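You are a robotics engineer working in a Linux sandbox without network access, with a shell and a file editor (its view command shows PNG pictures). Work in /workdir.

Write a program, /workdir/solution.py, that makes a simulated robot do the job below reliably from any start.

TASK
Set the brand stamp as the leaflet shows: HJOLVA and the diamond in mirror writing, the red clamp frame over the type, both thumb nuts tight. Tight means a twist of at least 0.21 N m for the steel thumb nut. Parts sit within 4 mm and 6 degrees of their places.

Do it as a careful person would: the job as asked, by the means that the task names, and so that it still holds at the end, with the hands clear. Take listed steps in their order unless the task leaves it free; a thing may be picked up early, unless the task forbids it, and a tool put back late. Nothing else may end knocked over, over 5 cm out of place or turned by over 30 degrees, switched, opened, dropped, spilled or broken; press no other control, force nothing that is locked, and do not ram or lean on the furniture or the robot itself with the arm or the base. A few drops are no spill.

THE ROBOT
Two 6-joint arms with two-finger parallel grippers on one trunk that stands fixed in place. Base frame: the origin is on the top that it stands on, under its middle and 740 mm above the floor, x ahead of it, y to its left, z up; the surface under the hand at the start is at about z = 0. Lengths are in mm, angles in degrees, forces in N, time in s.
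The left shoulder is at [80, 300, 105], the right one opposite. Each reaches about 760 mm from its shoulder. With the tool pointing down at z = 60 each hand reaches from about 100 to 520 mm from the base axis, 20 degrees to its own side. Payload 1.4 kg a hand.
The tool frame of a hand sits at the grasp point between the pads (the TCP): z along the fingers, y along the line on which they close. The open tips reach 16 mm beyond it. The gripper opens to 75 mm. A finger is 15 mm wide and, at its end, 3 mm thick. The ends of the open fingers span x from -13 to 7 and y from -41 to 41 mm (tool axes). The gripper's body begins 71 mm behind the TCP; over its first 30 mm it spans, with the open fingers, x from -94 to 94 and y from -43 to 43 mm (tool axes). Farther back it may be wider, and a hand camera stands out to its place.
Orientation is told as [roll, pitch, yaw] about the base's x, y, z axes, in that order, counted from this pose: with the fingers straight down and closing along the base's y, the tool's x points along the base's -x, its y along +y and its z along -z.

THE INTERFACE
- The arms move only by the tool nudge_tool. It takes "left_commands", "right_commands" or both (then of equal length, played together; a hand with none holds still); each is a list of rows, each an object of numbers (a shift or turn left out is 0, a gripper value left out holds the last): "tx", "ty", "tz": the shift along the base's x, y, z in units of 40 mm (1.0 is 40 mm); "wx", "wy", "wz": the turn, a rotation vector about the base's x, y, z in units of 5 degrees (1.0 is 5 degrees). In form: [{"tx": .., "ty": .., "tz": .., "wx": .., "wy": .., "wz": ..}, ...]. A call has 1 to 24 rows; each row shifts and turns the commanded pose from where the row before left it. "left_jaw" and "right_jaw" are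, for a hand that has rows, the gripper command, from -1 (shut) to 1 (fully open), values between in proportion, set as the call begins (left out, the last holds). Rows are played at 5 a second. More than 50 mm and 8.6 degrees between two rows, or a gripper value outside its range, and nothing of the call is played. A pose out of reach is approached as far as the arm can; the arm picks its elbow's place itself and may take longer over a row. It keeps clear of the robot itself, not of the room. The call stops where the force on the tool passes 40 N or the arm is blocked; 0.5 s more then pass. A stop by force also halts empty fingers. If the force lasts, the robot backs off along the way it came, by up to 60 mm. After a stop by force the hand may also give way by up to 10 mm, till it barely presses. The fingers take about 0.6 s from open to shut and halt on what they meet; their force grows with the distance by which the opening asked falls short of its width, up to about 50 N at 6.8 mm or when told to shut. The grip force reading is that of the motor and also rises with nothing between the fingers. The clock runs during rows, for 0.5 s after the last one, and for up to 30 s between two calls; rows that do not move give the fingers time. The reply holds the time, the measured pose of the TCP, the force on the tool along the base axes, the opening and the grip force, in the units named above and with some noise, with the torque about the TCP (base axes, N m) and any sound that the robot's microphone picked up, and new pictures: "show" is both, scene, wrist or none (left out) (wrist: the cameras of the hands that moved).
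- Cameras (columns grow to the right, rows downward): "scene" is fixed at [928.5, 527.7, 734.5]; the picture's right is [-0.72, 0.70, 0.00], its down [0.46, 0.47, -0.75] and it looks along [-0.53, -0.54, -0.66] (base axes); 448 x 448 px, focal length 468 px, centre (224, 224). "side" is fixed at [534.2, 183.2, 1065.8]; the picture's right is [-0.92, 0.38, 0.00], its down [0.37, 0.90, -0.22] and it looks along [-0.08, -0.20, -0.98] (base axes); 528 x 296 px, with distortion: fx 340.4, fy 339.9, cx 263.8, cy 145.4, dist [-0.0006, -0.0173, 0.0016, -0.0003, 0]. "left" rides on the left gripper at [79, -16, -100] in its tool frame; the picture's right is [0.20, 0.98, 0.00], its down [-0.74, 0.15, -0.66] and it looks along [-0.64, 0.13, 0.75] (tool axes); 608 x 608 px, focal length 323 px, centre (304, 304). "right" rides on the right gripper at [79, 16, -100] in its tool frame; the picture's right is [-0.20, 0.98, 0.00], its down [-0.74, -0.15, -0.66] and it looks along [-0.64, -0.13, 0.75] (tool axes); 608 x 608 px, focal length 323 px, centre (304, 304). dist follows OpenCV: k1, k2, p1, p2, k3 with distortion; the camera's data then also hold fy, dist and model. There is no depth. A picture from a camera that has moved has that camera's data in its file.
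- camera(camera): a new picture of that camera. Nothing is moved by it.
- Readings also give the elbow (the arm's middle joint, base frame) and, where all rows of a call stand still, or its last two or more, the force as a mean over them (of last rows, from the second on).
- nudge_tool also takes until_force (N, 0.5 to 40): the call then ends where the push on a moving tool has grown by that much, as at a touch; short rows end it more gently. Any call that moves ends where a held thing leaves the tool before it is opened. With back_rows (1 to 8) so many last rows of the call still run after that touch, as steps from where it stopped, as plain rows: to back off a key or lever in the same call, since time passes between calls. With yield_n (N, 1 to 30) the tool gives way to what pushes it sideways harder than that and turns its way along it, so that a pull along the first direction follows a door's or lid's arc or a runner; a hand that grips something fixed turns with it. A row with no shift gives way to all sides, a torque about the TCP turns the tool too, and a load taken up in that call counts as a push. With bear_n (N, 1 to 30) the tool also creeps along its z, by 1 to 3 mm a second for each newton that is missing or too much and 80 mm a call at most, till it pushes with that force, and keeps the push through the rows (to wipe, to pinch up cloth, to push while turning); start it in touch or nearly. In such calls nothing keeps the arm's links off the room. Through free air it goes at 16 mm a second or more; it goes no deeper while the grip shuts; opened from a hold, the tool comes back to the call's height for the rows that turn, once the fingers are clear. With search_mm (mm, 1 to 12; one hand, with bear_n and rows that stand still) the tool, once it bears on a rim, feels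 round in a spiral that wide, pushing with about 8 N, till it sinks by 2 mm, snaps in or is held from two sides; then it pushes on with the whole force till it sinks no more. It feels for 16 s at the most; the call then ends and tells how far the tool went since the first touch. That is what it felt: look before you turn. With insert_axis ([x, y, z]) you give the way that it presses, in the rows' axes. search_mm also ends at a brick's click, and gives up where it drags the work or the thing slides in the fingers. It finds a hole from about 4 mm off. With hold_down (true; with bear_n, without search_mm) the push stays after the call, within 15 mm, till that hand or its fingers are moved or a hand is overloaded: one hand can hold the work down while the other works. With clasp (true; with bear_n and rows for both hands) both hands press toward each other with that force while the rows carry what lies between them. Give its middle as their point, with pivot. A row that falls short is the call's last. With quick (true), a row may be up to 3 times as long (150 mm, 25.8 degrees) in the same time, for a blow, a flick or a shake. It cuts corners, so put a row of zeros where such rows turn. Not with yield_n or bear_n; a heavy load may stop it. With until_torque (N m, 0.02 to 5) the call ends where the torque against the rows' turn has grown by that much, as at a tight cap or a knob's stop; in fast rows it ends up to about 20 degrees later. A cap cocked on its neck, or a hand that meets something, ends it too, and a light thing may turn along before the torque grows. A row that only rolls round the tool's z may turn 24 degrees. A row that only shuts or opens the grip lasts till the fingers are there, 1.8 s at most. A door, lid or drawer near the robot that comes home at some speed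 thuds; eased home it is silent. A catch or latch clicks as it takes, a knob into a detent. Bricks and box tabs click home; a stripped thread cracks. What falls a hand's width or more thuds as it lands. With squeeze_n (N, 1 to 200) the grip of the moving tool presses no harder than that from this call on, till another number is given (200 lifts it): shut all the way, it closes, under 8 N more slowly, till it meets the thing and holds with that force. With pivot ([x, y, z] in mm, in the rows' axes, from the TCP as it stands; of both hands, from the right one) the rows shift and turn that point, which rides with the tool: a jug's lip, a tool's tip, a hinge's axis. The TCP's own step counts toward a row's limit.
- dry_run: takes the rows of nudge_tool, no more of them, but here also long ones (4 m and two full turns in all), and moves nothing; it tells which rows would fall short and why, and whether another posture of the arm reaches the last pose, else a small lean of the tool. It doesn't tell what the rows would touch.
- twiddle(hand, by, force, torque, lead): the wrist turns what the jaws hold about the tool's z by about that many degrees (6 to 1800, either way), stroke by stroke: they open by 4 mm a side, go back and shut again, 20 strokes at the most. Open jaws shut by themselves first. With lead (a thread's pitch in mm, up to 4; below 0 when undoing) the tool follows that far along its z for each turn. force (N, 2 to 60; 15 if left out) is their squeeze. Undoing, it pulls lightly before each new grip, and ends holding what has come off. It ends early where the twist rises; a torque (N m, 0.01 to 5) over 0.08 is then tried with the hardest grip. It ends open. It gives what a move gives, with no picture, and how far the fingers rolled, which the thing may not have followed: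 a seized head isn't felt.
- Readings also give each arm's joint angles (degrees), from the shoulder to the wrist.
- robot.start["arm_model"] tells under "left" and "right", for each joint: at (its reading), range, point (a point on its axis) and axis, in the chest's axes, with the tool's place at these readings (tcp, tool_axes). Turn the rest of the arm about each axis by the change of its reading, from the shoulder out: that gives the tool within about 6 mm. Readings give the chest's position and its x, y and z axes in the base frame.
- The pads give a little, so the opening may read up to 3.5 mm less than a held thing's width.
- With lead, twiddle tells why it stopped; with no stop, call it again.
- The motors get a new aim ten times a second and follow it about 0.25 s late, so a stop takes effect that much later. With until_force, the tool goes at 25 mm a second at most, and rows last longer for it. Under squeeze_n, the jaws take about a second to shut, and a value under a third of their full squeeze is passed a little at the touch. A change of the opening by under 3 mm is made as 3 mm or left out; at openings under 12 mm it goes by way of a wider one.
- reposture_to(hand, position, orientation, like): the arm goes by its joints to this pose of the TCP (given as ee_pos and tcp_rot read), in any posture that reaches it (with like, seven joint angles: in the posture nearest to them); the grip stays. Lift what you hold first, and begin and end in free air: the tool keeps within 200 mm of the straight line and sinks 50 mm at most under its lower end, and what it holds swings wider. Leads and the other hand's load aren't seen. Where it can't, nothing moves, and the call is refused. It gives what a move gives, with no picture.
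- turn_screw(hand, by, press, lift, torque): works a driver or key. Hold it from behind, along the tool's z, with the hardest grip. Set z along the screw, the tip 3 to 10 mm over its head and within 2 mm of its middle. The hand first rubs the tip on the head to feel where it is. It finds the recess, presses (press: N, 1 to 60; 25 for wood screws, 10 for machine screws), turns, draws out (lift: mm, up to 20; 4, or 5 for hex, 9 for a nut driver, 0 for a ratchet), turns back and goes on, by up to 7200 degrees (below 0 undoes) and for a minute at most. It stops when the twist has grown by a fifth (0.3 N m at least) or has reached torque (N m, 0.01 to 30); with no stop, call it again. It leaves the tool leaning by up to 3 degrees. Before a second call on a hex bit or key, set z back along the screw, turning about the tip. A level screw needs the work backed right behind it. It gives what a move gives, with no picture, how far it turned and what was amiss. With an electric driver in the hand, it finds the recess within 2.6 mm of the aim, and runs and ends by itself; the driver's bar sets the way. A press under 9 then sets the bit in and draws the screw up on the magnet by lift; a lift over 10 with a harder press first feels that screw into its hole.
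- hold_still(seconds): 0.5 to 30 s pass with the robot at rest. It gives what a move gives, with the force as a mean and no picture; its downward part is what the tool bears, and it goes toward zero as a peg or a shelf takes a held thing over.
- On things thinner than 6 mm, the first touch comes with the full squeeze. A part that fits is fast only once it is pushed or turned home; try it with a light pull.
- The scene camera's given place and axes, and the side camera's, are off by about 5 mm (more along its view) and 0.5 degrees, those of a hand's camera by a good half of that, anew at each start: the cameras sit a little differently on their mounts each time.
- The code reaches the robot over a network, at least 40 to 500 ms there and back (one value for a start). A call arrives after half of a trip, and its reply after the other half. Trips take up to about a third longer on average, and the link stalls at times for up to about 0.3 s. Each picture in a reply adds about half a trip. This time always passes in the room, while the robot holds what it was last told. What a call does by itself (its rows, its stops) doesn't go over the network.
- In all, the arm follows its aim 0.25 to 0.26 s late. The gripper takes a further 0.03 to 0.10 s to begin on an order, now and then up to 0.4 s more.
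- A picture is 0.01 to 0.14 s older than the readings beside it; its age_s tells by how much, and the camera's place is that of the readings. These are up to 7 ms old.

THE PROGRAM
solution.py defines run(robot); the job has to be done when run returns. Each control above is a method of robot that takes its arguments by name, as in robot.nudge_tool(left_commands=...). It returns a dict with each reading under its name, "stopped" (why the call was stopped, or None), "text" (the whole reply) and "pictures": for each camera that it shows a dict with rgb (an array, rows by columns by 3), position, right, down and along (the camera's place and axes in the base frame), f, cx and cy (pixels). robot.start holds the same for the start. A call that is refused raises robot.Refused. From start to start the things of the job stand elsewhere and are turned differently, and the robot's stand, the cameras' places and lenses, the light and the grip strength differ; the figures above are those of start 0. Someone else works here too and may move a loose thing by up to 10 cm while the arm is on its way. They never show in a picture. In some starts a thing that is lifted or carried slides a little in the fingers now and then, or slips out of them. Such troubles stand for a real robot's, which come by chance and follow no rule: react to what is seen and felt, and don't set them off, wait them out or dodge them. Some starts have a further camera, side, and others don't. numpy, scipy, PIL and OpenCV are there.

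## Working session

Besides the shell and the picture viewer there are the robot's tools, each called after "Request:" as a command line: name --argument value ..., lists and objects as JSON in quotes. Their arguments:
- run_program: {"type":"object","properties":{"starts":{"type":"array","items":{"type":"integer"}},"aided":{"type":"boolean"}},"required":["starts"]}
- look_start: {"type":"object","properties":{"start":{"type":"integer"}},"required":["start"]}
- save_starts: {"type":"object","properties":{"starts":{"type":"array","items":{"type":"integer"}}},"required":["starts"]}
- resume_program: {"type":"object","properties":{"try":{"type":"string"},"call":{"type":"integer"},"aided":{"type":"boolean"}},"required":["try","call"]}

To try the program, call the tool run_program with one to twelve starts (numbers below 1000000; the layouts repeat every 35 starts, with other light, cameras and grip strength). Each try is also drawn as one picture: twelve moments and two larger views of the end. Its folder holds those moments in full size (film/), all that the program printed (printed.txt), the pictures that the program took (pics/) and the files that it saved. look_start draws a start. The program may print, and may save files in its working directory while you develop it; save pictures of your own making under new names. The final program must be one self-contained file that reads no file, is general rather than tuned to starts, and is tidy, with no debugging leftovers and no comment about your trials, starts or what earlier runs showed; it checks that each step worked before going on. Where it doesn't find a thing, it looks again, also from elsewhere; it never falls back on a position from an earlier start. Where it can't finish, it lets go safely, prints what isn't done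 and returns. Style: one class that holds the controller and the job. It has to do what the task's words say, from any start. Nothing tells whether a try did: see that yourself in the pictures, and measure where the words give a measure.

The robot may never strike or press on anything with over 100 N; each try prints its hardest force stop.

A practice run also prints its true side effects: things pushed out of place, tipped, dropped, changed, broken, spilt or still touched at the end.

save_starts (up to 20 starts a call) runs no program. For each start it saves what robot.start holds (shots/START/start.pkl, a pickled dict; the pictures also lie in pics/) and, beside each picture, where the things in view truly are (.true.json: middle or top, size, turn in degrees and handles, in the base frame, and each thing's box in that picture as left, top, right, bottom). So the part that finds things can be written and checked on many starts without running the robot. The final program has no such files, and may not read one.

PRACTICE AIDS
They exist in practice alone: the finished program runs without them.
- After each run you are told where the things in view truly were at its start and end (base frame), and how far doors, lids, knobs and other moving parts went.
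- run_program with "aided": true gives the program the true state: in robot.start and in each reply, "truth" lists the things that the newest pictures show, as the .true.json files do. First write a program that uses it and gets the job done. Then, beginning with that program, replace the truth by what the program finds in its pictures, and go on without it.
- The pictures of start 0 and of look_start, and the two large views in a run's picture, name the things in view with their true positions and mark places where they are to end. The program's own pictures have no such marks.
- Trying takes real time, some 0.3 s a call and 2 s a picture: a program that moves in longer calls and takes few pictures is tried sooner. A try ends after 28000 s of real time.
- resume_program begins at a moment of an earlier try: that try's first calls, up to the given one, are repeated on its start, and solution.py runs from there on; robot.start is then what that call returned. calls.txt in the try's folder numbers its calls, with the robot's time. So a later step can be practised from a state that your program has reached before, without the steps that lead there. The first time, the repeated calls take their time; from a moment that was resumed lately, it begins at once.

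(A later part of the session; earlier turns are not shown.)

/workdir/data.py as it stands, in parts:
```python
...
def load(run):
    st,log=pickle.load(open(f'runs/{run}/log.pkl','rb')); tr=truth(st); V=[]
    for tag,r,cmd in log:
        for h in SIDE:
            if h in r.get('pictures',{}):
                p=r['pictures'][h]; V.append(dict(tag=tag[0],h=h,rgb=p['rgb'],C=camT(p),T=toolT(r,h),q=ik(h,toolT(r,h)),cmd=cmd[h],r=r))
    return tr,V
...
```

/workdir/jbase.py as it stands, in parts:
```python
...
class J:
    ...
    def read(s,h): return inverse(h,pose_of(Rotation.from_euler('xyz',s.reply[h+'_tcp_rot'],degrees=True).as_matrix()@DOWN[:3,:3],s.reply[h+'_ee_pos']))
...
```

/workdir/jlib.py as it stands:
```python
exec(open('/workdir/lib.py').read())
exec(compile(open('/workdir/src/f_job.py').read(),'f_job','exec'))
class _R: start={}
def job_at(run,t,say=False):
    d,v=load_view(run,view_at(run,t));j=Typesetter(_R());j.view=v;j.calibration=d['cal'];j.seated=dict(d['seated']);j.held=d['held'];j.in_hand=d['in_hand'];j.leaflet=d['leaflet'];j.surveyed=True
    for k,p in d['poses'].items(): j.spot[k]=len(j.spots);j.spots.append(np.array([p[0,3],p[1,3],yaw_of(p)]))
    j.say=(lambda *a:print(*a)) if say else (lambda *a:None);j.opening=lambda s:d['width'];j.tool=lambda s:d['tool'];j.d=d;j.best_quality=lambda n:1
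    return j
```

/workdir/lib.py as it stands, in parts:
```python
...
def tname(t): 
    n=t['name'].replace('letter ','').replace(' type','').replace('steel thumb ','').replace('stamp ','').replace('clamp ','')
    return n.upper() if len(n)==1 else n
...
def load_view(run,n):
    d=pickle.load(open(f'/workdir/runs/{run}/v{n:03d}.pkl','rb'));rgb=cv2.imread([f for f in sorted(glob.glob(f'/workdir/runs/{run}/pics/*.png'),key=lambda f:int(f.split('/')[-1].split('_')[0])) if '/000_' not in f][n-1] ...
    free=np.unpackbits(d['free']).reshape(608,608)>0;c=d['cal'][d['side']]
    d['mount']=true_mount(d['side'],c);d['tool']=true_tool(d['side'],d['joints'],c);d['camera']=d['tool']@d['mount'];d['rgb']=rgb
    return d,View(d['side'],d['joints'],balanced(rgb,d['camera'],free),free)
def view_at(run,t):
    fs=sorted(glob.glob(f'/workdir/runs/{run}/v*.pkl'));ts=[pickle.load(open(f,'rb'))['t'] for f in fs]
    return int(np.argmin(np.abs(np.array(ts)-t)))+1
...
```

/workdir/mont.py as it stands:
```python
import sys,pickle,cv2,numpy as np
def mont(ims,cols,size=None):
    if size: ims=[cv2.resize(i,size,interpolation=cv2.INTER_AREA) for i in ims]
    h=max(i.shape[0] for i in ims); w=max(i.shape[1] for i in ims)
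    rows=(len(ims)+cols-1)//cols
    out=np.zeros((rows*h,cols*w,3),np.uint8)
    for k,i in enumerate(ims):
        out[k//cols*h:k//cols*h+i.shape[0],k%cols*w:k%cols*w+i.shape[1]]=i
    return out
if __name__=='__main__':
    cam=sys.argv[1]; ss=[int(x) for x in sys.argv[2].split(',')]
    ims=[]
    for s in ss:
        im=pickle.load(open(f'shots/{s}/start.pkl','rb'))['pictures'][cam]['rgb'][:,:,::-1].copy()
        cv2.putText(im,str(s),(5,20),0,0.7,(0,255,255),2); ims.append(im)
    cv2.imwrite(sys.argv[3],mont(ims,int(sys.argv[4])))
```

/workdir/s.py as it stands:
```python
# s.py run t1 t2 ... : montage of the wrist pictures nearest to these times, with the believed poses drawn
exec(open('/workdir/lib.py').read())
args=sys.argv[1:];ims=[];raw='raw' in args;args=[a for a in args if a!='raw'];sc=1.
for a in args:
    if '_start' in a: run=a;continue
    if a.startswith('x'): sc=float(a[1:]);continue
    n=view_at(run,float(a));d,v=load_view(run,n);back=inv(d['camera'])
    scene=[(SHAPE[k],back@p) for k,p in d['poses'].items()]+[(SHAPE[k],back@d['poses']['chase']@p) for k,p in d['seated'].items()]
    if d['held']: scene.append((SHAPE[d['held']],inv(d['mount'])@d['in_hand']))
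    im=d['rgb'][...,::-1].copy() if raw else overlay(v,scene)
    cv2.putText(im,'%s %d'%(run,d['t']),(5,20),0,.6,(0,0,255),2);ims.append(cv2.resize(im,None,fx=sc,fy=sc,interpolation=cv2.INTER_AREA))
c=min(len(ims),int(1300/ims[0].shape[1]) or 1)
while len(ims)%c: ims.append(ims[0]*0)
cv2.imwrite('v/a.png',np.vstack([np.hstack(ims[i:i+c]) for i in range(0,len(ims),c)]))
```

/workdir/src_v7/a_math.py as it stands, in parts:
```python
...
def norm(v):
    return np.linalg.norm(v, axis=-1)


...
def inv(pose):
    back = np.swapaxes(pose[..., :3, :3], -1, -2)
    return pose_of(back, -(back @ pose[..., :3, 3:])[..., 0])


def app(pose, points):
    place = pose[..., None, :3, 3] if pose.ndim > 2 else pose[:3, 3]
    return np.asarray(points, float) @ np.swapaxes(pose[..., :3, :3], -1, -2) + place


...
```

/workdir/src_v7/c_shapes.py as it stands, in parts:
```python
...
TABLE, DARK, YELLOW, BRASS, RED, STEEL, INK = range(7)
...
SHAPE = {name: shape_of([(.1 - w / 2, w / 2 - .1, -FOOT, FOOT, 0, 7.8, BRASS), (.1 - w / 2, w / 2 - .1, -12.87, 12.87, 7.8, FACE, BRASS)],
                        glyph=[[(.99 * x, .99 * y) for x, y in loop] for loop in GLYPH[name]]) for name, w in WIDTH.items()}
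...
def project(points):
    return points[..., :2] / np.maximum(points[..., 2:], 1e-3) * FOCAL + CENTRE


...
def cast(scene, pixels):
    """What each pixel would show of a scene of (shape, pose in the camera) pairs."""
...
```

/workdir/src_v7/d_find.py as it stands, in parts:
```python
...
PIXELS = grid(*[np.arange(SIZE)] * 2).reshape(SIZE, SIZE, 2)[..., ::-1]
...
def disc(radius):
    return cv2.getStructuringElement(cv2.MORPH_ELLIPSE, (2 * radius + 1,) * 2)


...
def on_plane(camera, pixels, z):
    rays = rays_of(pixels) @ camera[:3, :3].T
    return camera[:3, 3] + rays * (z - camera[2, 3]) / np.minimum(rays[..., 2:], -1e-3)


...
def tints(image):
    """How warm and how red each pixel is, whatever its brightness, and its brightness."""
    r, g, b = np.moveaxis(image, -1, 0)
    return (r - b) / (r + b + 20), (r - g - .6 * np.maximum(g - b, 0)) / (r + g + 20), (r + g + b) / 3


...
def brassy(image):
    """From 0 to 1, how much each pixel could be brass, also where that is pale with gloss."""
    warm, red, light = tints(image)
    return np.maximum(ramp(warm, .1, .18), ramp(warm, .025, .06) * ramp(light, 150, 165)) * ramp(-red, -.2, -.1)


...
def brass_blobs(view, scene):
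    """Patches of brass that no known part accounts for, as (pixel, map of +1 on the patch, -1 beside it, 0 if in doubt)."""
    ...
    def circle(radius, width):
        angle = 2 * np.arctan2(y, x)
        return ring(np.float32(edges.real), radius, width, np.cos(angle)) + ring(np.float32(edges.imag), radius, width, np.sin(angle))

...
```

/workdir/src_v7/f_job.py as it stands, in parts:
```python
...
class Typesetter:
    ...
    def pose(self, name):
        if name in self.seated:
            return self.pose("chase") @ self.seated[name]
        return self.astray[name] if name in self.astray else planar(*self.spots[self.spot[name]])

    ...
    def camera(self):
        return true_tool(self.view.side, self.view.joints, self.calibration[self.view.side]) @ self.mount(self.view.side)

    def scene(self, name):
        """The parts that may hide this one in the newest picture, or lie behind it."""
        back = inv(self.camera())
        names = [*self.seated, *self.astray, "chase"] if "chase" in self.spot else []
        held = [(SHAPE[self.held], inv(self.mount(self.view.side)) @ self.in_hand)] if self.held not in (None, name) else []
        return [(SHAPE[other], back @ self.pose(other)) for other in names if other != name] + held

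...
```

```bash
cd /workdir && rm -f v/a.png; python3 s.py raw x0.7 028_start44 201 224 232 245 251 283; cat src/c_shapes.py
```

```text
# ---------------------------------------------------------------- the parts
TABLE, DARK, YELLOW, BRASS, RED, STEEL, INK = range(7)
COLOUR = np.array([[140, 140, 140], [42, 46, 58], [191, 161, 45], [160, 135, 75],
                   [130, 12, 10], [100, 105, 125], [23, 22, 45]], float)
WIDTH = {"diamond": 18, "A": 29, "V": 26, "L": 22, "O": 28, "J": 20, "H": 25}      # in the leaflet's order
EITHER_WAY_ROUND = "diamond", "O", "H", "frame"
BARS, NUTS = ("chase", "frame"), ("nut 1", "nut 2")
FOOT, FACE, GLYPH_TOP = 17, 34.5, 36                     # a type: half its foot's length, and its heights
WAIST, BACK_TILT = 21, 98.8                              # where it is held, and its tilt when it lies on its back
POCKET_END, POCKET_SIDE, FLOOR, RIM = 85.3, 17.3, 10, 18
FRAME_END = 136
STUD, STUD_TOP, THREAD_START, NUT_HOME, PITCH = 120, 39, 34.5, 27, 1.25

CUBE = grid(*[(-1, 1)] * 3)
Shape = namedtuple("Shape", "boxes cylinders ink lines middle half")


def arc(x, y, a, b, start, end, count):
    return [(x + a * np.cos(t), y + b * np.sin(t)) for t in np.radians(np.linspace(start, end, count))]


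def mirrored(half):
    return half + [(-x, y) for x, y in half[::-1] if x]


def shape_of(boxes=(), cylinders=(), glyph=()):
    """A part made of boxes (x0, x1, y0, y1, z0, z1, material), upright cylinders and a raised glyph."""
    lines, ink = [], None
    for x0, x1, y0, y1, z0, z1, _ in boxes:
        lines += [[(x0, y, z), (x1, y, z)] for y in (y0, y1) for z in (z0, z1)]
        lines += [[(x, y0, z), (x, y1, z)] for x in (x0, x1) for z in (z0, z1)]
        lines += [[(x, y, z0), (x, y, z1)] for x in (x0, x1) for y in (y0, y1)]
    for x, y, r, z0, z1, _ in cylinders:
        ring = arc(x, y, r, r, 0, 360, 17 if r < 8 else 41)
        lines += [[(*a, z), (*b, z)] for a, b in zip(ring, ring[1:]) for z in ([z1] if z1 - z0 < 1 else [z0, z1])]
    if glyph:
        lines += [[(*a, z), (*b, z)] for loop in glyph for a, b in zip(loop, loop[1:] + loop[:1]) for z in (FACE, GLYPH_TOP)]
        ink = np.zeros((641, 641), np.uint8)
        cv2.fillPoly(ink, [np.round(np.array(loop) * 320 + 5120).astype(np.int32) for loop in glyph], 1, shift=4)
    lines = np.array(lines, float)
    low, high = lines.min((0, 1)), lines.max((0, 1))
    return Shape(np.array(boxes, float), np.array(cylinders, float), ink, lines, (low + high) / 2, (high - low) / 2)


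GLYPH = {
    "diamond": [mirrored([(0, 9.7), (7.1, 0), (0, -9.7)])],
    "A": [mirrored([(3.4, 10.7), (12.8, -10.7), (6.6, -10.7), (4.9, -7)]), mirrored([(0, 4.4), (3.1, -2.8)])],
    "V": [mirrored([(0, -3.9), (5.3, 10.65), (11.2, 10.65), (3.2, -10.65)])],
    "L": [[(3.2, 10.6), (9.1, 10.6), (9.1, -10.6), (-9.1, -10.6), (-9.1, -6.2), (3.2, -6.2)]],
    "O": [arc(0, 0, 12.25, 10.7, 0, 342, 20), arc(0, 0, 6.1, 6.5, 0, 336, 15)],
    "J": [[(-2.1, 10.55), (-8.3, 10.55)] + arc(-.15, -4.35, 8.15, 6.45, 180, 360, 9) + arc(.1, -4.35, 2.15, 1.9, 360, 180, 5)],
    "H": [mirrored([(4.9, 2.35), (4.9, 10.7), (10.75, 10.7), (10.75, -10.7), (4.9, -10.7), (4.9, -2.35)])],
}
SHAPE = {name: shape_of([(.1 - w / 2, w / 2 - .1, -FOOT, FOOT, 0, 7.8, BRASS), (.1 - w / 2, w / 2 - .1, -12.87, 12.87, 7.8, FACE, BRASS)],
                        glyph=[[(.99 * x, .99 * y) for x, y in loop] for loop in GLYPH[name]]) for name, w in WIDTH.items()}
SHAPE["chase"] = shape_of(
    [(-142, 142, POCKET_SIDE, 37.5, 0, RIM, DARK), (-142, 142, -37.5, -POCKET_SIDE, 0, RIM, DARK),
     (-142, -POCKET_END, -POCKET_SIDE, POCKET_SIDE, 0, RIM, DARK), (POCKET_END, 142, -POCKET_SIDE, POCKET_SIDE, 0, RIM, DARK),
     (-POCKET_END, POCKET_END, -POCKET_SIDE, POCKET_SIDE, 0, FLOOR, DARK), (-110.3, 110.3, -38.5, -30.6, 4.8, 18.3, YELLOW)],
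    [(x, 0, 3.9, RIM, STUD_TOP - .4, STEEL) for x in (-STUD, STUD)])
SHAPE["frame"] = shape_of(
    [(-136, 136, 13.6, 27, 0, 9, RED), (-136, 136, -27, -13.6, 0, 9, RED),
     (-136, -86, -13.6, 13.6, 0, 9, RED), (86, 136, -13.6, 13.6, 0, 9, RED)],
    [(x, 0, 4.6, 9, 9.02, DARK) for x in (-STUD, STUD)])
SHAPE.update(dict.fromkeys(NUTS, shape_of(cylinders=[(0, 0, 14, 0, 12, STEEL), (0, 0, 4.4, 12, 12.02, INK), (0, 0, 4.4, -.02, 0, INK)])))


def corners_of(name):
    return np.array([grid(box[0:2], box[2:4], box[4:6]) for box in SHAPE[name].boxes])


def lying(name, rotations):
    """The poses of a type that touches the table, turned so, with its waist over the origin."""
    poses = rotations @ shift(z=-WAIST)
    return shift(z=-app(poses, corners_of(name).reshape(-1, 3))[..., 2].min(-1)) @ poses


def hit(shape, eye, rays):
    """Depth, material and face where each ray first meets a shape."""
    rays = np.where(np.abs(rays) < 1e-9, 1e-9, rays)
    hits = []
    for box in shape.boxes:
        a, b = (box[0:6:2] - eye) / rays, (box[1:6:2] - eye) / rays
        enter = np.minimum(a, b)
        hits.append((enter.max(1), enter.max(1) < np.maximum(a, b).min(1), box[6], enter.argmax(1)))
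    for x, y, r, z0, z1, material in shape.cylinders:
        off = eye[:2] - [x, y]
        a, b = (rays[:, :2] ** 2).sum(1), rays[:, :2] @ off
        root = np.sqrt(np.maximum(b * b - a * (off @ off - r * r), 0))
        caps = (np.array([[z0], [z1]]) - eye[2]) / rays[:, 2]
        t = np.maximum((-b - root) / a, caps.min(0))
        hits.append((t, t < np.minimum((root - b) / a, caps.max(0)), material, np.where(t > caps.min(0), 3, 2)))
    for z in () if shape.ink is None else (FACE + .01, GLYPH_TOP):
        t = (z - eye[2]) / rays[:, 2]
        x, y = np.clip(np.round((eye[:2] + t[:, None] * rays[:, :2]) * 20 + 320), 0, 640).astype(int).T
        hits.append((t, shape.ink[y, x] > 0, INK, np.full(len(rays), 2)))
    depth = np.array([np.where(met & (t > 0), t, np.inf) for t, met, _, _ in hits])
    first, every = depth.argmin(0), np.arange(len(rays))
    return depth[first, every], np.array([h[2] for h in hits], int)[first], np.array([h[3] for h in hits])[first, every]


def edge_points(shape, eye, step):
    """Points and directions along all edges, spaced by the angle `step` as seen from `eye`."""
    lines = [shape.lines]
    for x, y, r, z0, z1, _ in shape.cylinders:
        toward = np.arctan2(eye[1] - y, eye[0] - x)
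        spread = np.arccos(r / max(r, np.hypot(eye[1] - y, eye[0] - x)))
        lines += [[[(x + r * np.cos(a), y + r * np.sin(a), z) for z in (z0, z1)]]
                  for a in (toward - spread, toward + spread) if z1 - z0 >= 1]
    lines = np.concatenate(lines)
    along = lines[:, 1] - lines[:, 0]
    count = np.clip(norm(along) / (step * norm(lines.mean(1) - eye)), 1, 70).astype(int)
    i = np.repeat(np.arange(len(lines)), count)
    t = (np.arange(len(i)) - (np.cumsum(count) - count)[i] + .5) / count[i]
    return lines[i, 0] + t[:, None] * along[i], unit(along)[i]


# ---------------------------------------------------------------- fitting a part's edges to a wrist picture
FOCAL, CENTRE, SIZE = 322.7, 303.5, 608
View = namedtuple("View", "side joints image free")
Fit = namedtuple("Fit", "pose info quality count")


def contrast_table():
    """For each pair of materials, the colour direction in which their common edge shows."""
    step = COLOUR[None] - COLOUR[:, None]
    for m in (YELLOW, BRASS, RED):
        step[TABLE, m] -= step[TABLE, m].mean()
        step[m, TABLE] = -step[TABLE, m]
    return unit(step)


CONTRAST = contrast_table()
TINT_BOOST = np.float32(2.4 * np.eye(3) - .63)           # weighs tint more than brightness


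def project(points):
    return points[..., :2] / np.maximum(points[..., 2:], 1e-3) * FOCAL + CENTRE


def rays_of(pixels):
    return np.concatenate([(pixels - CENTRE) / FOCAL, np.ones_like(pixels[..., :1], float)], -1)


def lookup(image, pixels):
    """The picture's values at a table of pixel positions; zero outside it."""
    return cv2.remap(image, np.clip(pixels, -9, 2 * SIZE).astype(np.float32), None, cv2.INTER_LINEAR)


def inside(mask, pixels):
    x, y = np.moveaxis(np.clip(np.round(pixels), 0, SIZE - 1).astype(int), -1, 0)
    return mask[y, x] * (np.abs(pixels - CENTRE) < CENTRE - 4).all(-1)


def cast(scene, pixels):
    """What each pixel would show of a scene of (shape, pose in the camera) pairs."""
    rays = rays_of(pixels)
    depth, material, face = np.full(len(rays), 1e5), np.full(len(rays), TABLE), np.full(len(rays), -1)
    for shape, pose in scene:
        near = np.nonzero(norm(np.cross(rays, app(pose, shape.middle))) < norm(shape.half) * norm(rays))[0]
        if len(near):
            back = inv(pose)
            t, m, f = hit(shape, back[:3, 3], rays[near] @ back[:3, :3].T)
            first = t < depth[near]
            depth[near[first]], material[near[first]], face[near[first]] = t[first], m[first], f[first]
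    return depth, material, face


def visible_edges(view, shape, pose, others):
    """Edge points in view: their places on the part, normals in the picture and materials on both sides."""
    points, along = edge_points(shape, inv(pose)[:3, 3], 4 / FOCAL)
    seen = app(pose, points)
    pixels = project(seen)
    tangent = project(app(pose, points + .1 * along)) - pixels
    ok = (seen[:, 2] > 25) & inside(view.free, pixels) & (norm(tangent) * seen[:, 2] > .02 * FOCAL)
    points, seen, pixels, normal = points[ok], seen[ok], pixels[ok], unit(tangent[ok])[:, ::-1] * [-1, 1]
    probes = np.vstack([pixels + k * normal for k in (-2.5, -.3, .3, 2.5)])
    z, m, f = (a.reshape(4, -1) for a in cast([(shape, pose), *others], probes))
    ok = (np.abs(np.minimum(z[1], z[2]) - seen[:, 2]) < 1.5) & (m[0] == m[1]) & (m[2] == m[3])
    ok &= (m[1] != m[2]) | ((f[0] == f[1]) & (f[2] == f[3]) & ((f[1] != f[2]) | (np.abs(z[1] - z[2]) > 3)))
    return points[ok], normal[ok], m[1][ok], m[2][ok]


def edge_profiles(image, pixels, normal, a, b, reach):
    """How strongly the expected edge shows at each offset across it. Soft edges, as of shadows, count little."""
    offsets = np.arange(-reach - 3, reach + 3.01, .5)
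    line = np.clip(pixels[:, None] + offsets[:, None] * normal[:, None], 1.5, SIZE - 2.5)
    colours = sum(lookup(image, line + k * normal[:, None, ::-1] * [1, -1]) for k in (-1.3, 0, 1.3)) / 3
    slope = colours[:, 4:] - colours[:, :-4]
    brass = ((a == BRASS) | (b == BRASS))[:, None]
    slope = slope[:, 4:-4] - (slope[:, :-8] + slope[:, 8:]) * np.where(brass, 0, .36)[..., None]
    shade = np.where(brass, np.clip(260 / (colours[:, :-12] + colours[:, 12:] + 1).mean(-1), 1, 3), 1)
    signed = np.maximum((slope * CONTRAST[a, b][:, None]).sum(-1), .3 * norm(slope) * brass) * shade
    either_way = ((a == STEEL) | (b == STEEL) | (np.minimum(a, b) == TABLE) & (a + b == DARK))[:, None]
    return offsets[6:-6], np.where(either_way, norm(slope @ TINT_BOOST), np.where((a == b)[:, None], norm(slope), signed))


def nearest_peaks(offsets, profile, expected, width):
    peak = np.zeros_like(profile)
    peak[:, 1:-1] = profile[:, 1:-1] * ((profile[:, 1:-1] >= profile[:, :-2]) & (profile[:, 1:-1] > profile[:, 2:]))
    j = np.clip((peak * np.exp(-.5 * ((offsets - expected[:, None]) / width) ** 2)).argmax(1), 1, len(offsets) - 2)
    i = np.arange(len(j))
    left, top, right = profile[i, j - 1], profile[i, j], profile[i, j + 1]
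    return offsets[j] + np.clip(.25 * (left - right) / np.minimum(left - 2 * top + right, -1e-6), -.5, .5), peak[i, j]


def fit_edges(view, shape, pose, spread, others=(), reaches=(8, 4, 2.5)):
    """Moves a part's pose in the camera, by about `spread` at most, until its edges lie on the picture's."""
    start, prior = pose, np.diag(1 / np.square(spread, dtype=float))
    for reach in reaches:
        points, normal, a, b = visible_edges(view, shape, pose, others)
        trust = np.where((a == b) & (a != STEEL), .2, 1)
        trust *= np.where((points[:, 2] < .1) & (np.minimum(a, b) == TABLE) & np.isin(a + b, (DARK, STEEL, RED)), .15, 1)
        if (trust == 1).sum() < 10:
            return None
        first = project(app(pose, points))
        offsets, profile = edge_profiles(view.image, first, normal, a, b, reach + 1)
        for k in (1, .7, .5, .35):
            seen = app(pose, points)
            now = ((project(seen) - first) * normal).sum(1)
            found, strength = nearest_peaks(offsets, profile, now, reach * k)
            miss = found - now
            weights = trust * strength ** 2 / (strength ** 2 + 200) / (1 + (miss / (.35 * reach * k + .4)) ** 2)
            slope = np.c_[normal, -(normal * seen[:, :2]).sum(1) / seen[:, 2]] * (FOCAL / seen[:, 2:]) @ pose[:3, :3]
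            jacobian = np.c_[slope, np.radians(np.cross(points, slope))]
            info = (jacobian.T * weights) @ jacobian
            pull = jacobian.T @ (weights * miss) - prior @ untwist(inv(start) @ pose)
            pose = pose @ twist(np.linalg.solve(info + prior, pull))
    good = ((np.abs(miss) < 1.3) & (strength > 9))[trust == 1]
    return Fit(pose, info, good.sum() / max(len(good), 1), len(good))


def best_fit(view, shape, poses, spread, others=(), reaches=(8, 5, 3, 2.5)):
    """The best fit from several starting poses, the likeliest first."""
    best = None
    for pose in poses:
        fit = fit_edges(view, shape, pose, spread, others, reaches)
        if fit and (best is None or fit.quality > best.quality + .02):
            best = fit
        if best and best.quality > .95:
            break
    return best


def fit_weight(fit, shape):
    """The matrix that turns a fit's error, as a twist of the part, into standard deviations."""
    eye = inv(fit.pose)[:3, 3] - shape.middle
    pixel = norm(eye) / FOCAL
    spread = .5 * np.linalg.inv(fit.info / (1 + fit.count / 60) + 1e-4 * np.eye(6))
    spread[:3, :3] += np.outer(eye, eye) * (.15 * pixel / min(norm(shape.half), 60)) ** 2
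    spread += np.diag(np.square([.25 + .3 * pixel] * 3 + [.12] * 3))
    return np.linalg.cholesky(np.linalg.inv(spread)).T
```

View /workdir/v/a.png

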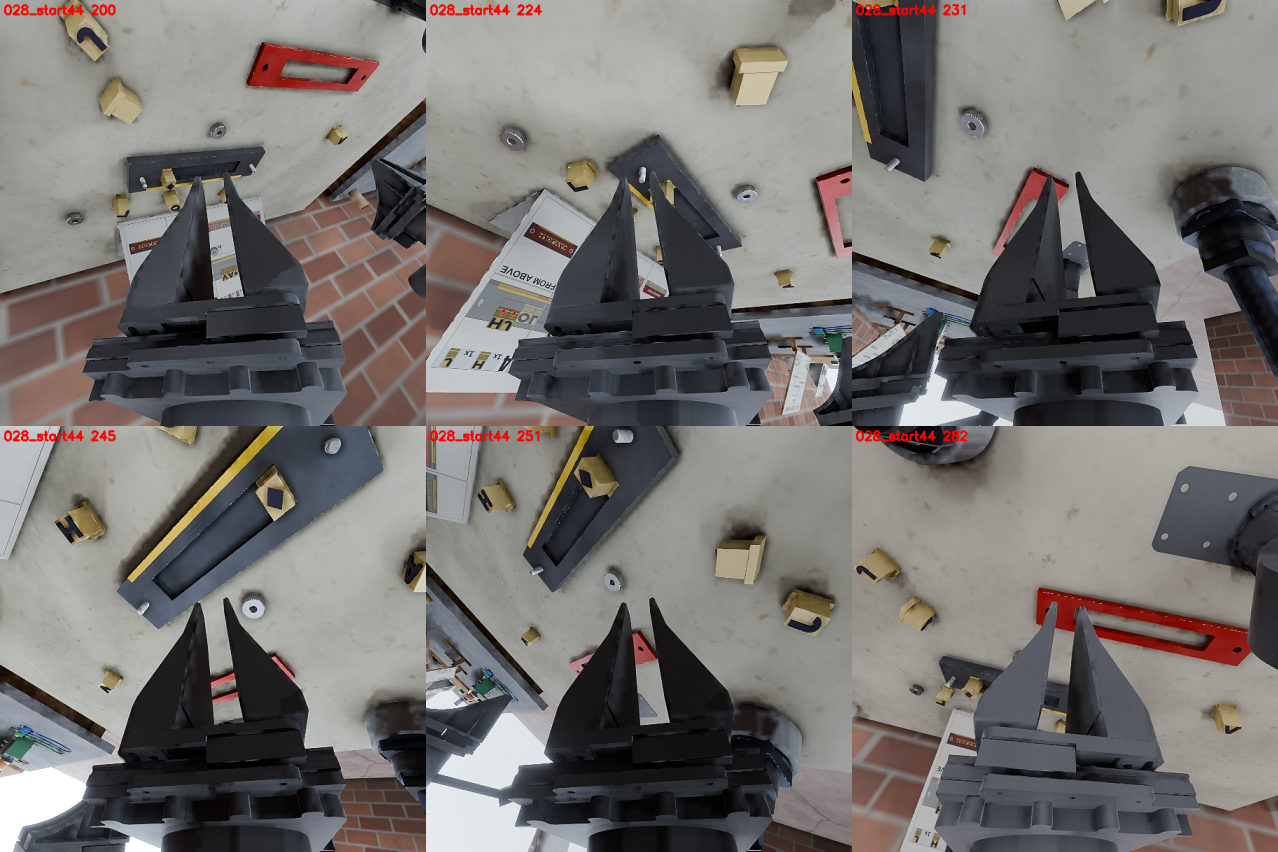

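```bash
cd /workdir && cat lib.py; cat t67.py; sed -n 1,62p runs/028_start68/log.txt | cut -c1-150 | head -45
```

```text
import glob,pickle,json,sys
for _f in sorted(glob.glob('/workdir/src/[a-e]_*.py')): exec(compile(open(_f).read(),_f,'exec'))
from mont import mont
np.set_printoptions(precision=2,suppress=True,linewidth=190)
def tname(t): 
    n=t['name'].replace('letter ','').replace(' type','').replace('steel thumb ','').replace('stamp ','').replace('clamp ','')
    return n.upper() if len(n)==1 else n
def truths(lst):
    out={}
    for t in lst:
        n=tname(t)
        if n=='nut': n='nut 2' if 'nut 1' in out else 'nut 1'
        out[n]=planar(*t['centre'][:2],t['yaw'])@shift(0,.5*(n=='chase'),0)
    return out
def load_view(run,n):
    d=pickle.load(open(f'/workdir/runs/{run}/v{n:03d}.pkl','rb'));rgb=cv2.imread([f for f in sorted(glob.glob(f'/workdir/runs/{run}/pics/*.png'),key=lambda f:int(f.split('/')[-1].split('_')[0])) if '/000_' not in f][n-1])[...,::-1].copy()
    free=np.unpackbits(d['free']).reshape(608,608)>0;c=d['cal'][d['side']]
    d['mount']=true_mount(d['side'],c);d['tool']=true_tool(d['side'],d['joints'],c);d['camera']=d['tool']@d['mount'];d['rgb']=rgb
    return d,View(d['side'],d['joints'],balanced(rgb,d['camera'],free),free)
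def view_at(run,t):
    fs=sorted(glob.glob(f'/workdir/runs/{run}/v*.pkl'));ts=[pickle.load(open(f,'rb'))['t'] for f in fs]
    return int(np.argmin(np.abs(np.array(ts)-t)))+1
def overlay(view,scene,sc=1):
    im=cv2.resize(np.clip(view.image*np.where(view.free,1,.6)[...,None],0,255).astype(np.uint8)[...,::-1].copy(),None,fx=sc,fy=sc,interpolation=cv2.INTER_CUBIC)
    for k,(sh,M) in enumerate(scene):
        p,n,a,b=visible_edges(view,sh,M,scene[:k]+scene[k+1:]) if agreement(view,sh,M)[0]>0 else ([],)*4
        if len(p):
            for u in project(app(M,p)): cv2.circle(im,tuple(np.round(((u+.5)*sc-.5)*16).astype(int).tolist()),14,(0,255,0),-1,cv2.LINE_AA,4)
    return im
exec(open('/workdir/jlib.py').read())
np.set_printoptions(precision=1)
import time
true=job_at('024_start30',1807).pose('chase')
for t in (2044,2049,2057,2064,2076,2096,2101,2107,2170):
    j=job_at('024_start30',t);j.spots[j.spot['chase']]=np.array([*true[:2,3],yaw_of(true)]);j.seated.pop('J',None);t0=time.time()
    ok=j.find_astray('J');print(t,ok and untwist(inv(true)@j.astray['J']),'%.1fs'%(time.time()-t0))
for t in (1580,1585,1590,1597,1602,1608,1614,1650,1680):
    j=job_at('024_start33',t);j.seated.pop('nut 2',None);j.held=None
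    ok=j.find_astray('nut 2');print(t,ok and untwist(inv(j.pose('chase'))@j.astray['nut 2']), [x['centre'] for x in j.d['truth'] if 'nut' in x['name']], ok and j.astray['nut 2'][:3,3])
   2 CHECKPOINT 2 survey
   3 look left
   3   no nut 1 q 0.70 n 53 [1.  0.8]
   3   saw H q 1.00 n 66 s inf [ 462.2  273.1   -8.1   -2.     3.2 -135.4]
   3   saw O q 1.00 n 97 s inf [376.7 228.8  -5.1  -0.4   3.3 -73.6]
   3   saw nut 1 q 1.00 n 52 s inf [412.6 326.4  -3.6   0.7   1.3   0. ]
   4 look right
   4   saw L q 1.00 n 54 s inf [ 478.2 -113.2   -5.4    1.3   -3.2  -76.8]
   4   saw diamond q 0.98 n 50 s inf [ 317.3 -314.5  -10.    -0.9   -3.1   38.3]
   9 look left
   9   no nut 1 q 0.71 n 52 [1.  0.7]
   9   saw H q 1.00 n 37 s 1 
   9   saw V q 0.98 n 44 s inf [469.8 109.3  -2.5  -0.8   0.8  42.3]
   9   saw L q 1.00 n 31 s 1 
  14 look right
  14   no nut 1 q 0.73 n 52 [1.  0.9]
  14 leaflet {'left': 1, 'right': -1} [633.   45.  -83.8] 0.59
  27 look left
  27   no nut 1 q 0.80 n 51 [1.  0.7]
  27   saw O q 0.97 n 63 s 2 
  27   saw H q 0.95 n 41 s 2 
  27   saw L q 1.00 n 39 s 0 
  27   saw chase q 0.98 n 204 s inf [368.6  26.2   3.9  -0.1  -0.5 -92.3]
  27   saw frame q 1.00 n 139 s inf [229.7 118.4   3.   -0.7  -0.4  85.2]
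  27   saw nut 2 q 0.92 n 52 s inf [412.9 247.5  -6.4  -0.2   3.2   0. ]
  34 look left
  34   saw V q 0.98 n 45 s 4 
  34   saw chase q 0.99 n 115 s 4 
  34   saw frame q 1.00 n 208 s 2 
  41 look left
  41   saw diamond q 1.00 n 40 s 4 
  41   saw A q 1.00 n 65 s inf [145.3 -63.   -2.9   0.4  -1.  177.1]
  41   saw frame q 0.99 n 112 s 1 
  49 look left
  49   no nut 1 q 0.79 n 52 [1.  0.8]
  49   saw O q 1.00 n 68 s 2 
  49   saw H q 1.00 n 52 s 3 
  49   saw frame q 1.00 n 49 s 2 
  49   saw nut 1 q 0.98 n 52 s 0 
  54 look left
  66 look right
  66   no nut 1 q 0.60 n 53 [1.  0.8]
  66   saw L q 0.95 n 62 s 6 
  66   saw chase q 0.92 n 64 s 19 
  74 look right
```

```bash
cd /workdir && rm -f v/a.png; python3 s.py 028_start68 27 49; cat > t76.py <<'E'
# map errors after the survey, over all stored runs
exec(open('/workdir/lib.py').read())
import re,ast
for f in sorted(glob.glob('runs/0[12]*/log.txt')):
    run=f.split('/')[1]
    if int(run[:3])<14: continue
    m=[l for l in open(f) if ' MAP ' in l]
    if not m: continue
    t=float(m[0].split()[0]);M=ast.literal_eval(m[0].split('MAP ')[1])
    T={};nuts=[]
    for g in sorted(glob.glob('runs/%s/v*.pkl'%run)):
        d=pickle.load(open(g,'rb'))
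        if d['t']>t+1: break
        for x in d['truth'] or []:
            if 'nut' in x['name']:
                if not any(norm(np.array(x['centre'][:2])-n)<5 for n in nuts): nuts.append(np.array(x['centre'][:2]))
            else: T[tname(x)]=np.array(x['centre'][:2])
    e={}
    for k,p in M.items():
        if 'nut' in k: e[k]=min([norm(n-p[:2]) for n in nuts]+[999])
        elif k in T: e[k]=norm(T[k]-p[:2])
    bad={k:round(v) for k,v in e.items() if v>7}
    print(run,int(t),'max %.1f'%max(e.values()),bad) if bad else None
E
python3 t76.py
```

```text
017_start12 120 max 7.2 {'nut 2': 7}
017_start6 68 max 20.6 {'nut 2': 21}
018_start7 59 max 12.2 {'V': 9, 'O': 12, 'chase': 9, 'H': 12, 'nut 2': 11}
019_start3 51 max 22.8 {'chase': 23}
020_start3 52 max 19.9 {'chase': 20}
020_start32 107 max 447.3 {'J': 447}
024_start30 142 max 420.7 {'nut 2': 421}
025_start12 64 max 10.4 {'diamond': 8, 'nut 2': 10}
025_start30 140 max 420.2 {'nut 2': 420}
026_start42 120 max 10.6 {'O': 11, 'V': 9, 'L': 7, 'A': 7, 'diamond': 8, 'chase': 8, 'frame': 8, 'nut 1': 7, 'nut 2': 9, 'H': 9}
028_start44 56 max 171.7 {'nut 1': 172}
028_start68 80 max 80.2 {'nut 2': 80}
```

View /workdir/v/a.png

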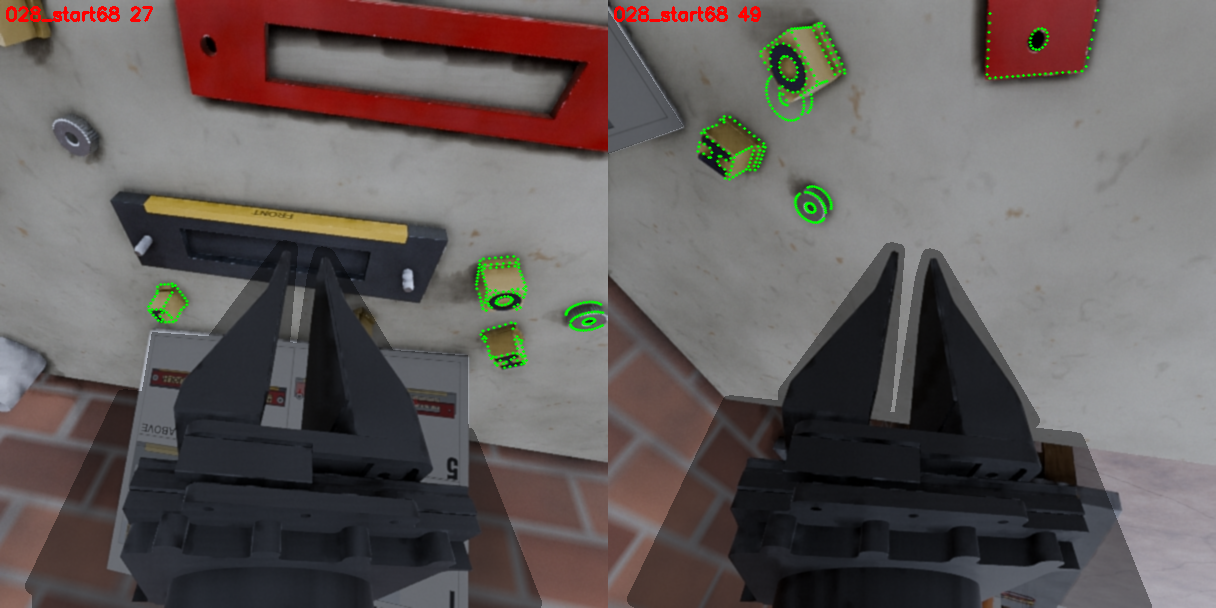

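```bash
cd /workdir && grep -E "saw nut.* inf" runs/025_start30/log.txt | head -3; grep -E "saw nut.* inf" runs/028_start44/log.txt | head -3; grep -E "saw J.* inf" runs/020_start32/log.txt | head -3; cat > t77.py <<'E'
exec(open('/workdir/lib.py').read())
import re
ims=[]
for run,nm in (('025_start30','nut 2'),('028_start44','nut 1')):
    l=[l for l in open('runs/%s/log.txt'%run) if 'saw '+nm in l and ' inf ' in l][0]
    d,v=load_view(run,view_at(run,float(l.split()[0])));p=np.array(l.split('[')[1].split(']')[0].split(),float)
    u=project(app(inv(d['camera']),p[:3]+[0,0,12]));im=d['rgb'][...,::-1].copy();cv2.circle(im,tuple(u.astype(int).tolist()),34,(0,255,0),1);ims.append(im)
cv2.imwrite('v/a.png',np.hstack(ims))
E
rm -f v/a.png; python3 t77.py
```

```text
   3   saw nut 1 q 0.91 n 54 s inf [310.  405.7  -5.9  -0.1  -0.5  -0. ]
  13   saw nut 2 q 0.87 n 52 s inf [ 581.8 -296.5    1.4    0.4   -0.1    0. ]
  10   saw nut 1 q 0.92 n 52 s inf [499.9 -12.1  -2.5   2.5   1.4   0. ]
  15   saw nut 2 q 1.00 n 52 s inf [ 469.8 -203.8   -8.8   -1.6    4.7   -0. ]
  37   saw J q 1.00 n 38 s inf [ 197.9 -147.8   -4.4    0.1    0.7 -103.4]
```

View /workdir/v/a.png

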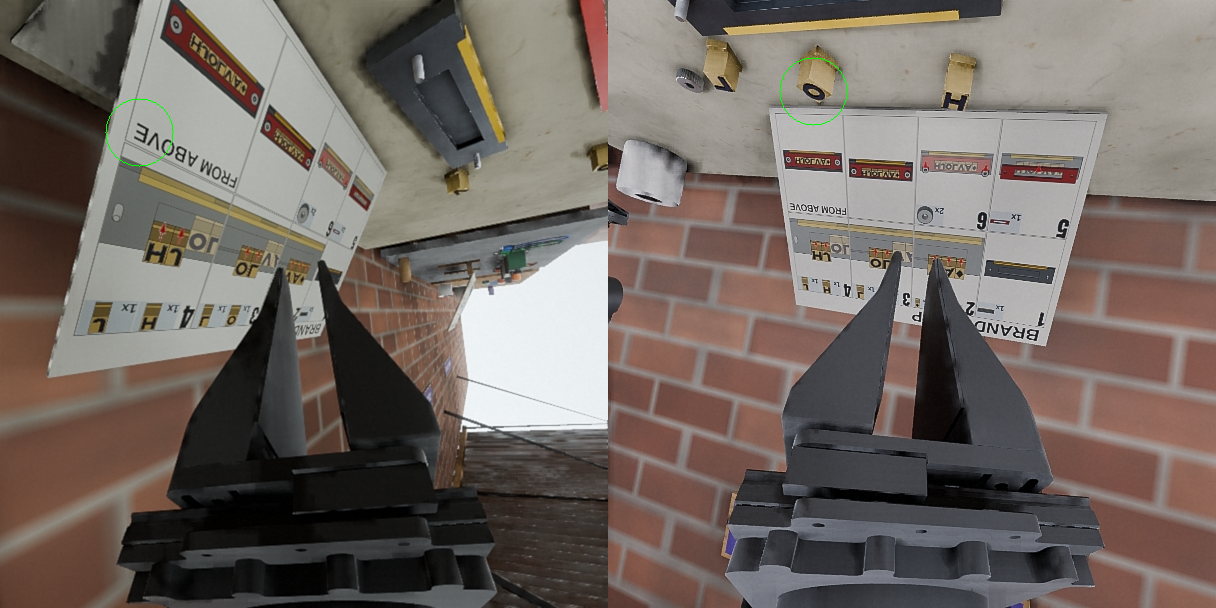

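```bash
cd /workdir && rm -f v/a.png; cat > t78.py <<'E'
exec(open('/workdir/jlib.py').read())
ims=[]
for t in (201,224,251,283):
    j=job_at('028_start44',t);v=j.view;cam=j.camera()
    u=project(app(inv(cam),np.array([246,-91,15.]))).astype(int);sl=np.s_[max(u[1]-60,0):u[1]+60,u[0]-60:u[0]+60]
    warm,red,light=tints(v.image)
    print(t,np.percentile(warm[u[1]-10:u[1]+10,u[0]-10:u[0]+10],[5,50,95]),np.percentile(light[u[1]-10:u[1]+10,u[0]-10:u[0]+10],[5,50,95]),'table',np.percentile(warm[sl][:12],[5,50,95]),np.percentile(light[sl][:12],[5,50,95]))
    parts=[(SHAPE[o],inv(cam)@j.pose(o)) for o in j.spot]+j.scene('A')
    b=brass_blobs(v,parts);print([p for p,_ in b],u)
    g=lambda a:np.repeat(np.clip(a*255,0,255)[...,None],3,-1)
    ims.append(np.vstack([cv2.resize(np.uint8(np.clip(x[sl],0,255)),(300,300)) for x in (v.image[...,::-1],g(brassy(v.image)),g(b[0][1]/2+.5))]))
cv2.imwrite('v/a.png',np.hstack(ims))
E
python3 t78.py
```

```text
201 [0.11 0.12 0.17] [124.2  142.94 146.96] table [-0.    0.    0.03] [ 98.01 134.72 141.18]
[array([493.97, 359.39]), array([ 92.1 , 427.69]), array([ 46.6 , 571.85]), array([573.14, 180.62]), array([165.13, 133.8 ]), array([597.23, 550.5 ])] [175 146]
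224 [0.08 0.08 0.12] [134.79 155.01 155.96] table [0.01 0.01 0.03] [102.93 121.44 135.81]
[array([ 45.47, 369.72]), array([ 18.38, 438.97]), array([462.2 ,  90.45]), array([ 48.89, 318.9 ])] [467 111]
251 [0.09 0.09 0.1 ] [152.76 153.82 154.62] table [-0.01  0.02  0.06] [ 78.09 117.94 143.64]
[array([453.98, 165.3 ]), array([ 48.24, 254.41]), array([121.29, 334.1 ])] [445 190]
283 [0.14 0.17 0.29] [ 83.   123.19 134.37] table [-0.    0.    0.23] [ 60.13 134.88 141.45]
[array([ 13.59, 581.5 ]), array([573.66, 555.98]), array([ 63.82, 463.48]), array([ 96.19, 263.6 ]), array([588.96, 594.82]), array([  9.07, 448.21])] [ 93 269]
```

View /workdir/v/a.png

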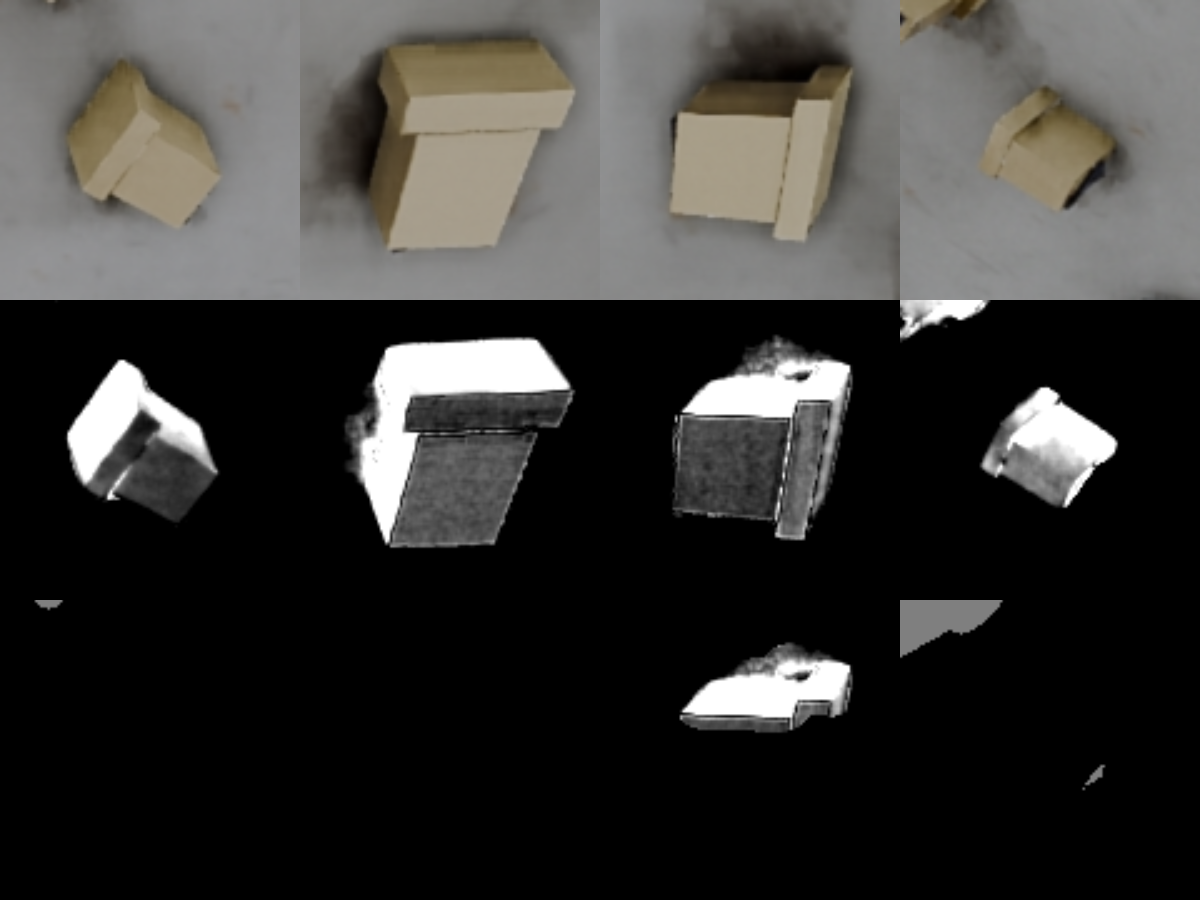

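```bash
cd /workdir && export OMP_NUM_THREADS=1 OPENBLAS_NUM_THREADS=1 && cat > t79.py <<'E'
# colour statistics of brass top faces and of the table
exec(open('/workdir/lib.py').read())
rng=np.random.default_rng(0);B=[];T=[]
px=PIXELS[3::6,3::6].reshape(-1,2)
for run in sorted(glob.glob('runs/02[2-8]_*')):
    run=run[5:];fs=sorted(glob.glob(f'runs/{run}/v*.pkl'))
    if len(fs)<40: continue
    for n in rng.choice(np.arange(16,38),7,replace=False):
        d,v=load_view(run,int(n))
        if d['leaflet'] is None or 'chase' not in d['poses']: continue
        back=inv(d['camera']);scene=[(SHAPE[k],back@p) for k,p in d['poses'].items()]+[(SHAPE[k],back@d['poses']['chase']@p) for k,p in d['seated'].items()]
        if d['held']: scene.append((SHAPE[d['held']],inv(d['mount'])@d['in_hand']))
        z,m,f=cast(scene,px);w,r,l=(a[3::6,3::6].ravel() for a in tints(v.image));free=v.free[3::6,3::6].ravel();n6=int(len(px)**.5+.5)
        sp=on_plane(d['camera'],px,0);near=(norm(sp-d['camera'][:3,3])<400)&(abs(sp[:,1])<520)&(sp[:,0]>60)&(sp[:,0]<700)
        t=cv2.erode(np.uint8(m==TABLE).reshape(n6,n6),disc(3)).ravel()>0;t&=free&near
        b=cv2.erode(np.uint8((m==BRASS)|(m==INK)).reshape(n6,n6),disc(1)).ravel()>0;b&=free&(m==BRASS)&(f==2)&(z<300)
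        T.append(np.c_[l[t],w[t]]);B.append(np.c_[l[b],w[b]])
T=np.vstack(T);B=np.vstack(B)
for lo in range(40,220,12):
    t=T[(T[:,0]>=lo)&(T[:,0]<lo+12),1];b=B[(B[:,0]>=lo)&(B[:,0]<lo+12),1]
    print(lo,'table',len(t),np.percentile(t,[50,90,99,99.7]) if len(t) else '','brass',len(b),np.percentile(b,[3,10,25,50]) if len(b) else '')
E
time python3 t79.py
```

```text
40 table 3169 [0.03 0.11 0.4  0.48] brass 688 [0.05 0.14 0.23 0.31]
52 table 4656 [0.03 0.08 0.37 0.41] brass 914 [0.13 0.18 0.25 0.34]
64 table 7032 [0.04 0.07 0.36 0.39] brass 1108 [0.15 0.2  0.26 0.32]
76 table 11849 [0.03 0.06 0.31 0.36] brass 1436 [0.15 0.2  0.26 0.3 ]
88 table 22289 [0.03 0.05 0.27 0.31] brass 1927 [0.16 0.2  0.25 0.28]
100 table 47010 [0.02 0.04 0.17 0.27] brass 2441 [0.15 0.2  0.24 0.26]
112 table 109960 [0.02 0.03 0.1  0.23] brass 2509 [0.15 0.18 0.21 0.24]
124 table 237225 [0.01 0.02 0.03 0.09] brass 2707 [0.13 0.15 0.17 0.2 ]
136 table 384831 [-0.    0.    0.01  0.02] brass 1703 [0.1  0.12 0.14 0.17]
148 table 147257 [-0.01 -0.    0.    0.01] brass 1065 [0.07 0.1  0.12 0.14]
160 table 15500 [-0.02 -0.01  0.09  0.1 ] brass 444 [0.05 0.08 0.1  0.12]
172 table 2132 [-0.02  0.06  0.08  0.09] brass 117 [0.01 0.03 0.07 0.08]
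184 table 416 [-0.04 -0.03  0.06  0.07] brass 46 [0.03 0.05 0.06 0.08]
196 table 97 [-0.04  0.05  0.06  0.06] brass 6 [0.05 0.05 0.06 0.06]
208 table 7 [0.   0.01 0.02 0.02] brass 1 [0.03 0.03 0.03 0.03]
real	0m17.057s
user	0m14.161s
sys	0m0.321s
```

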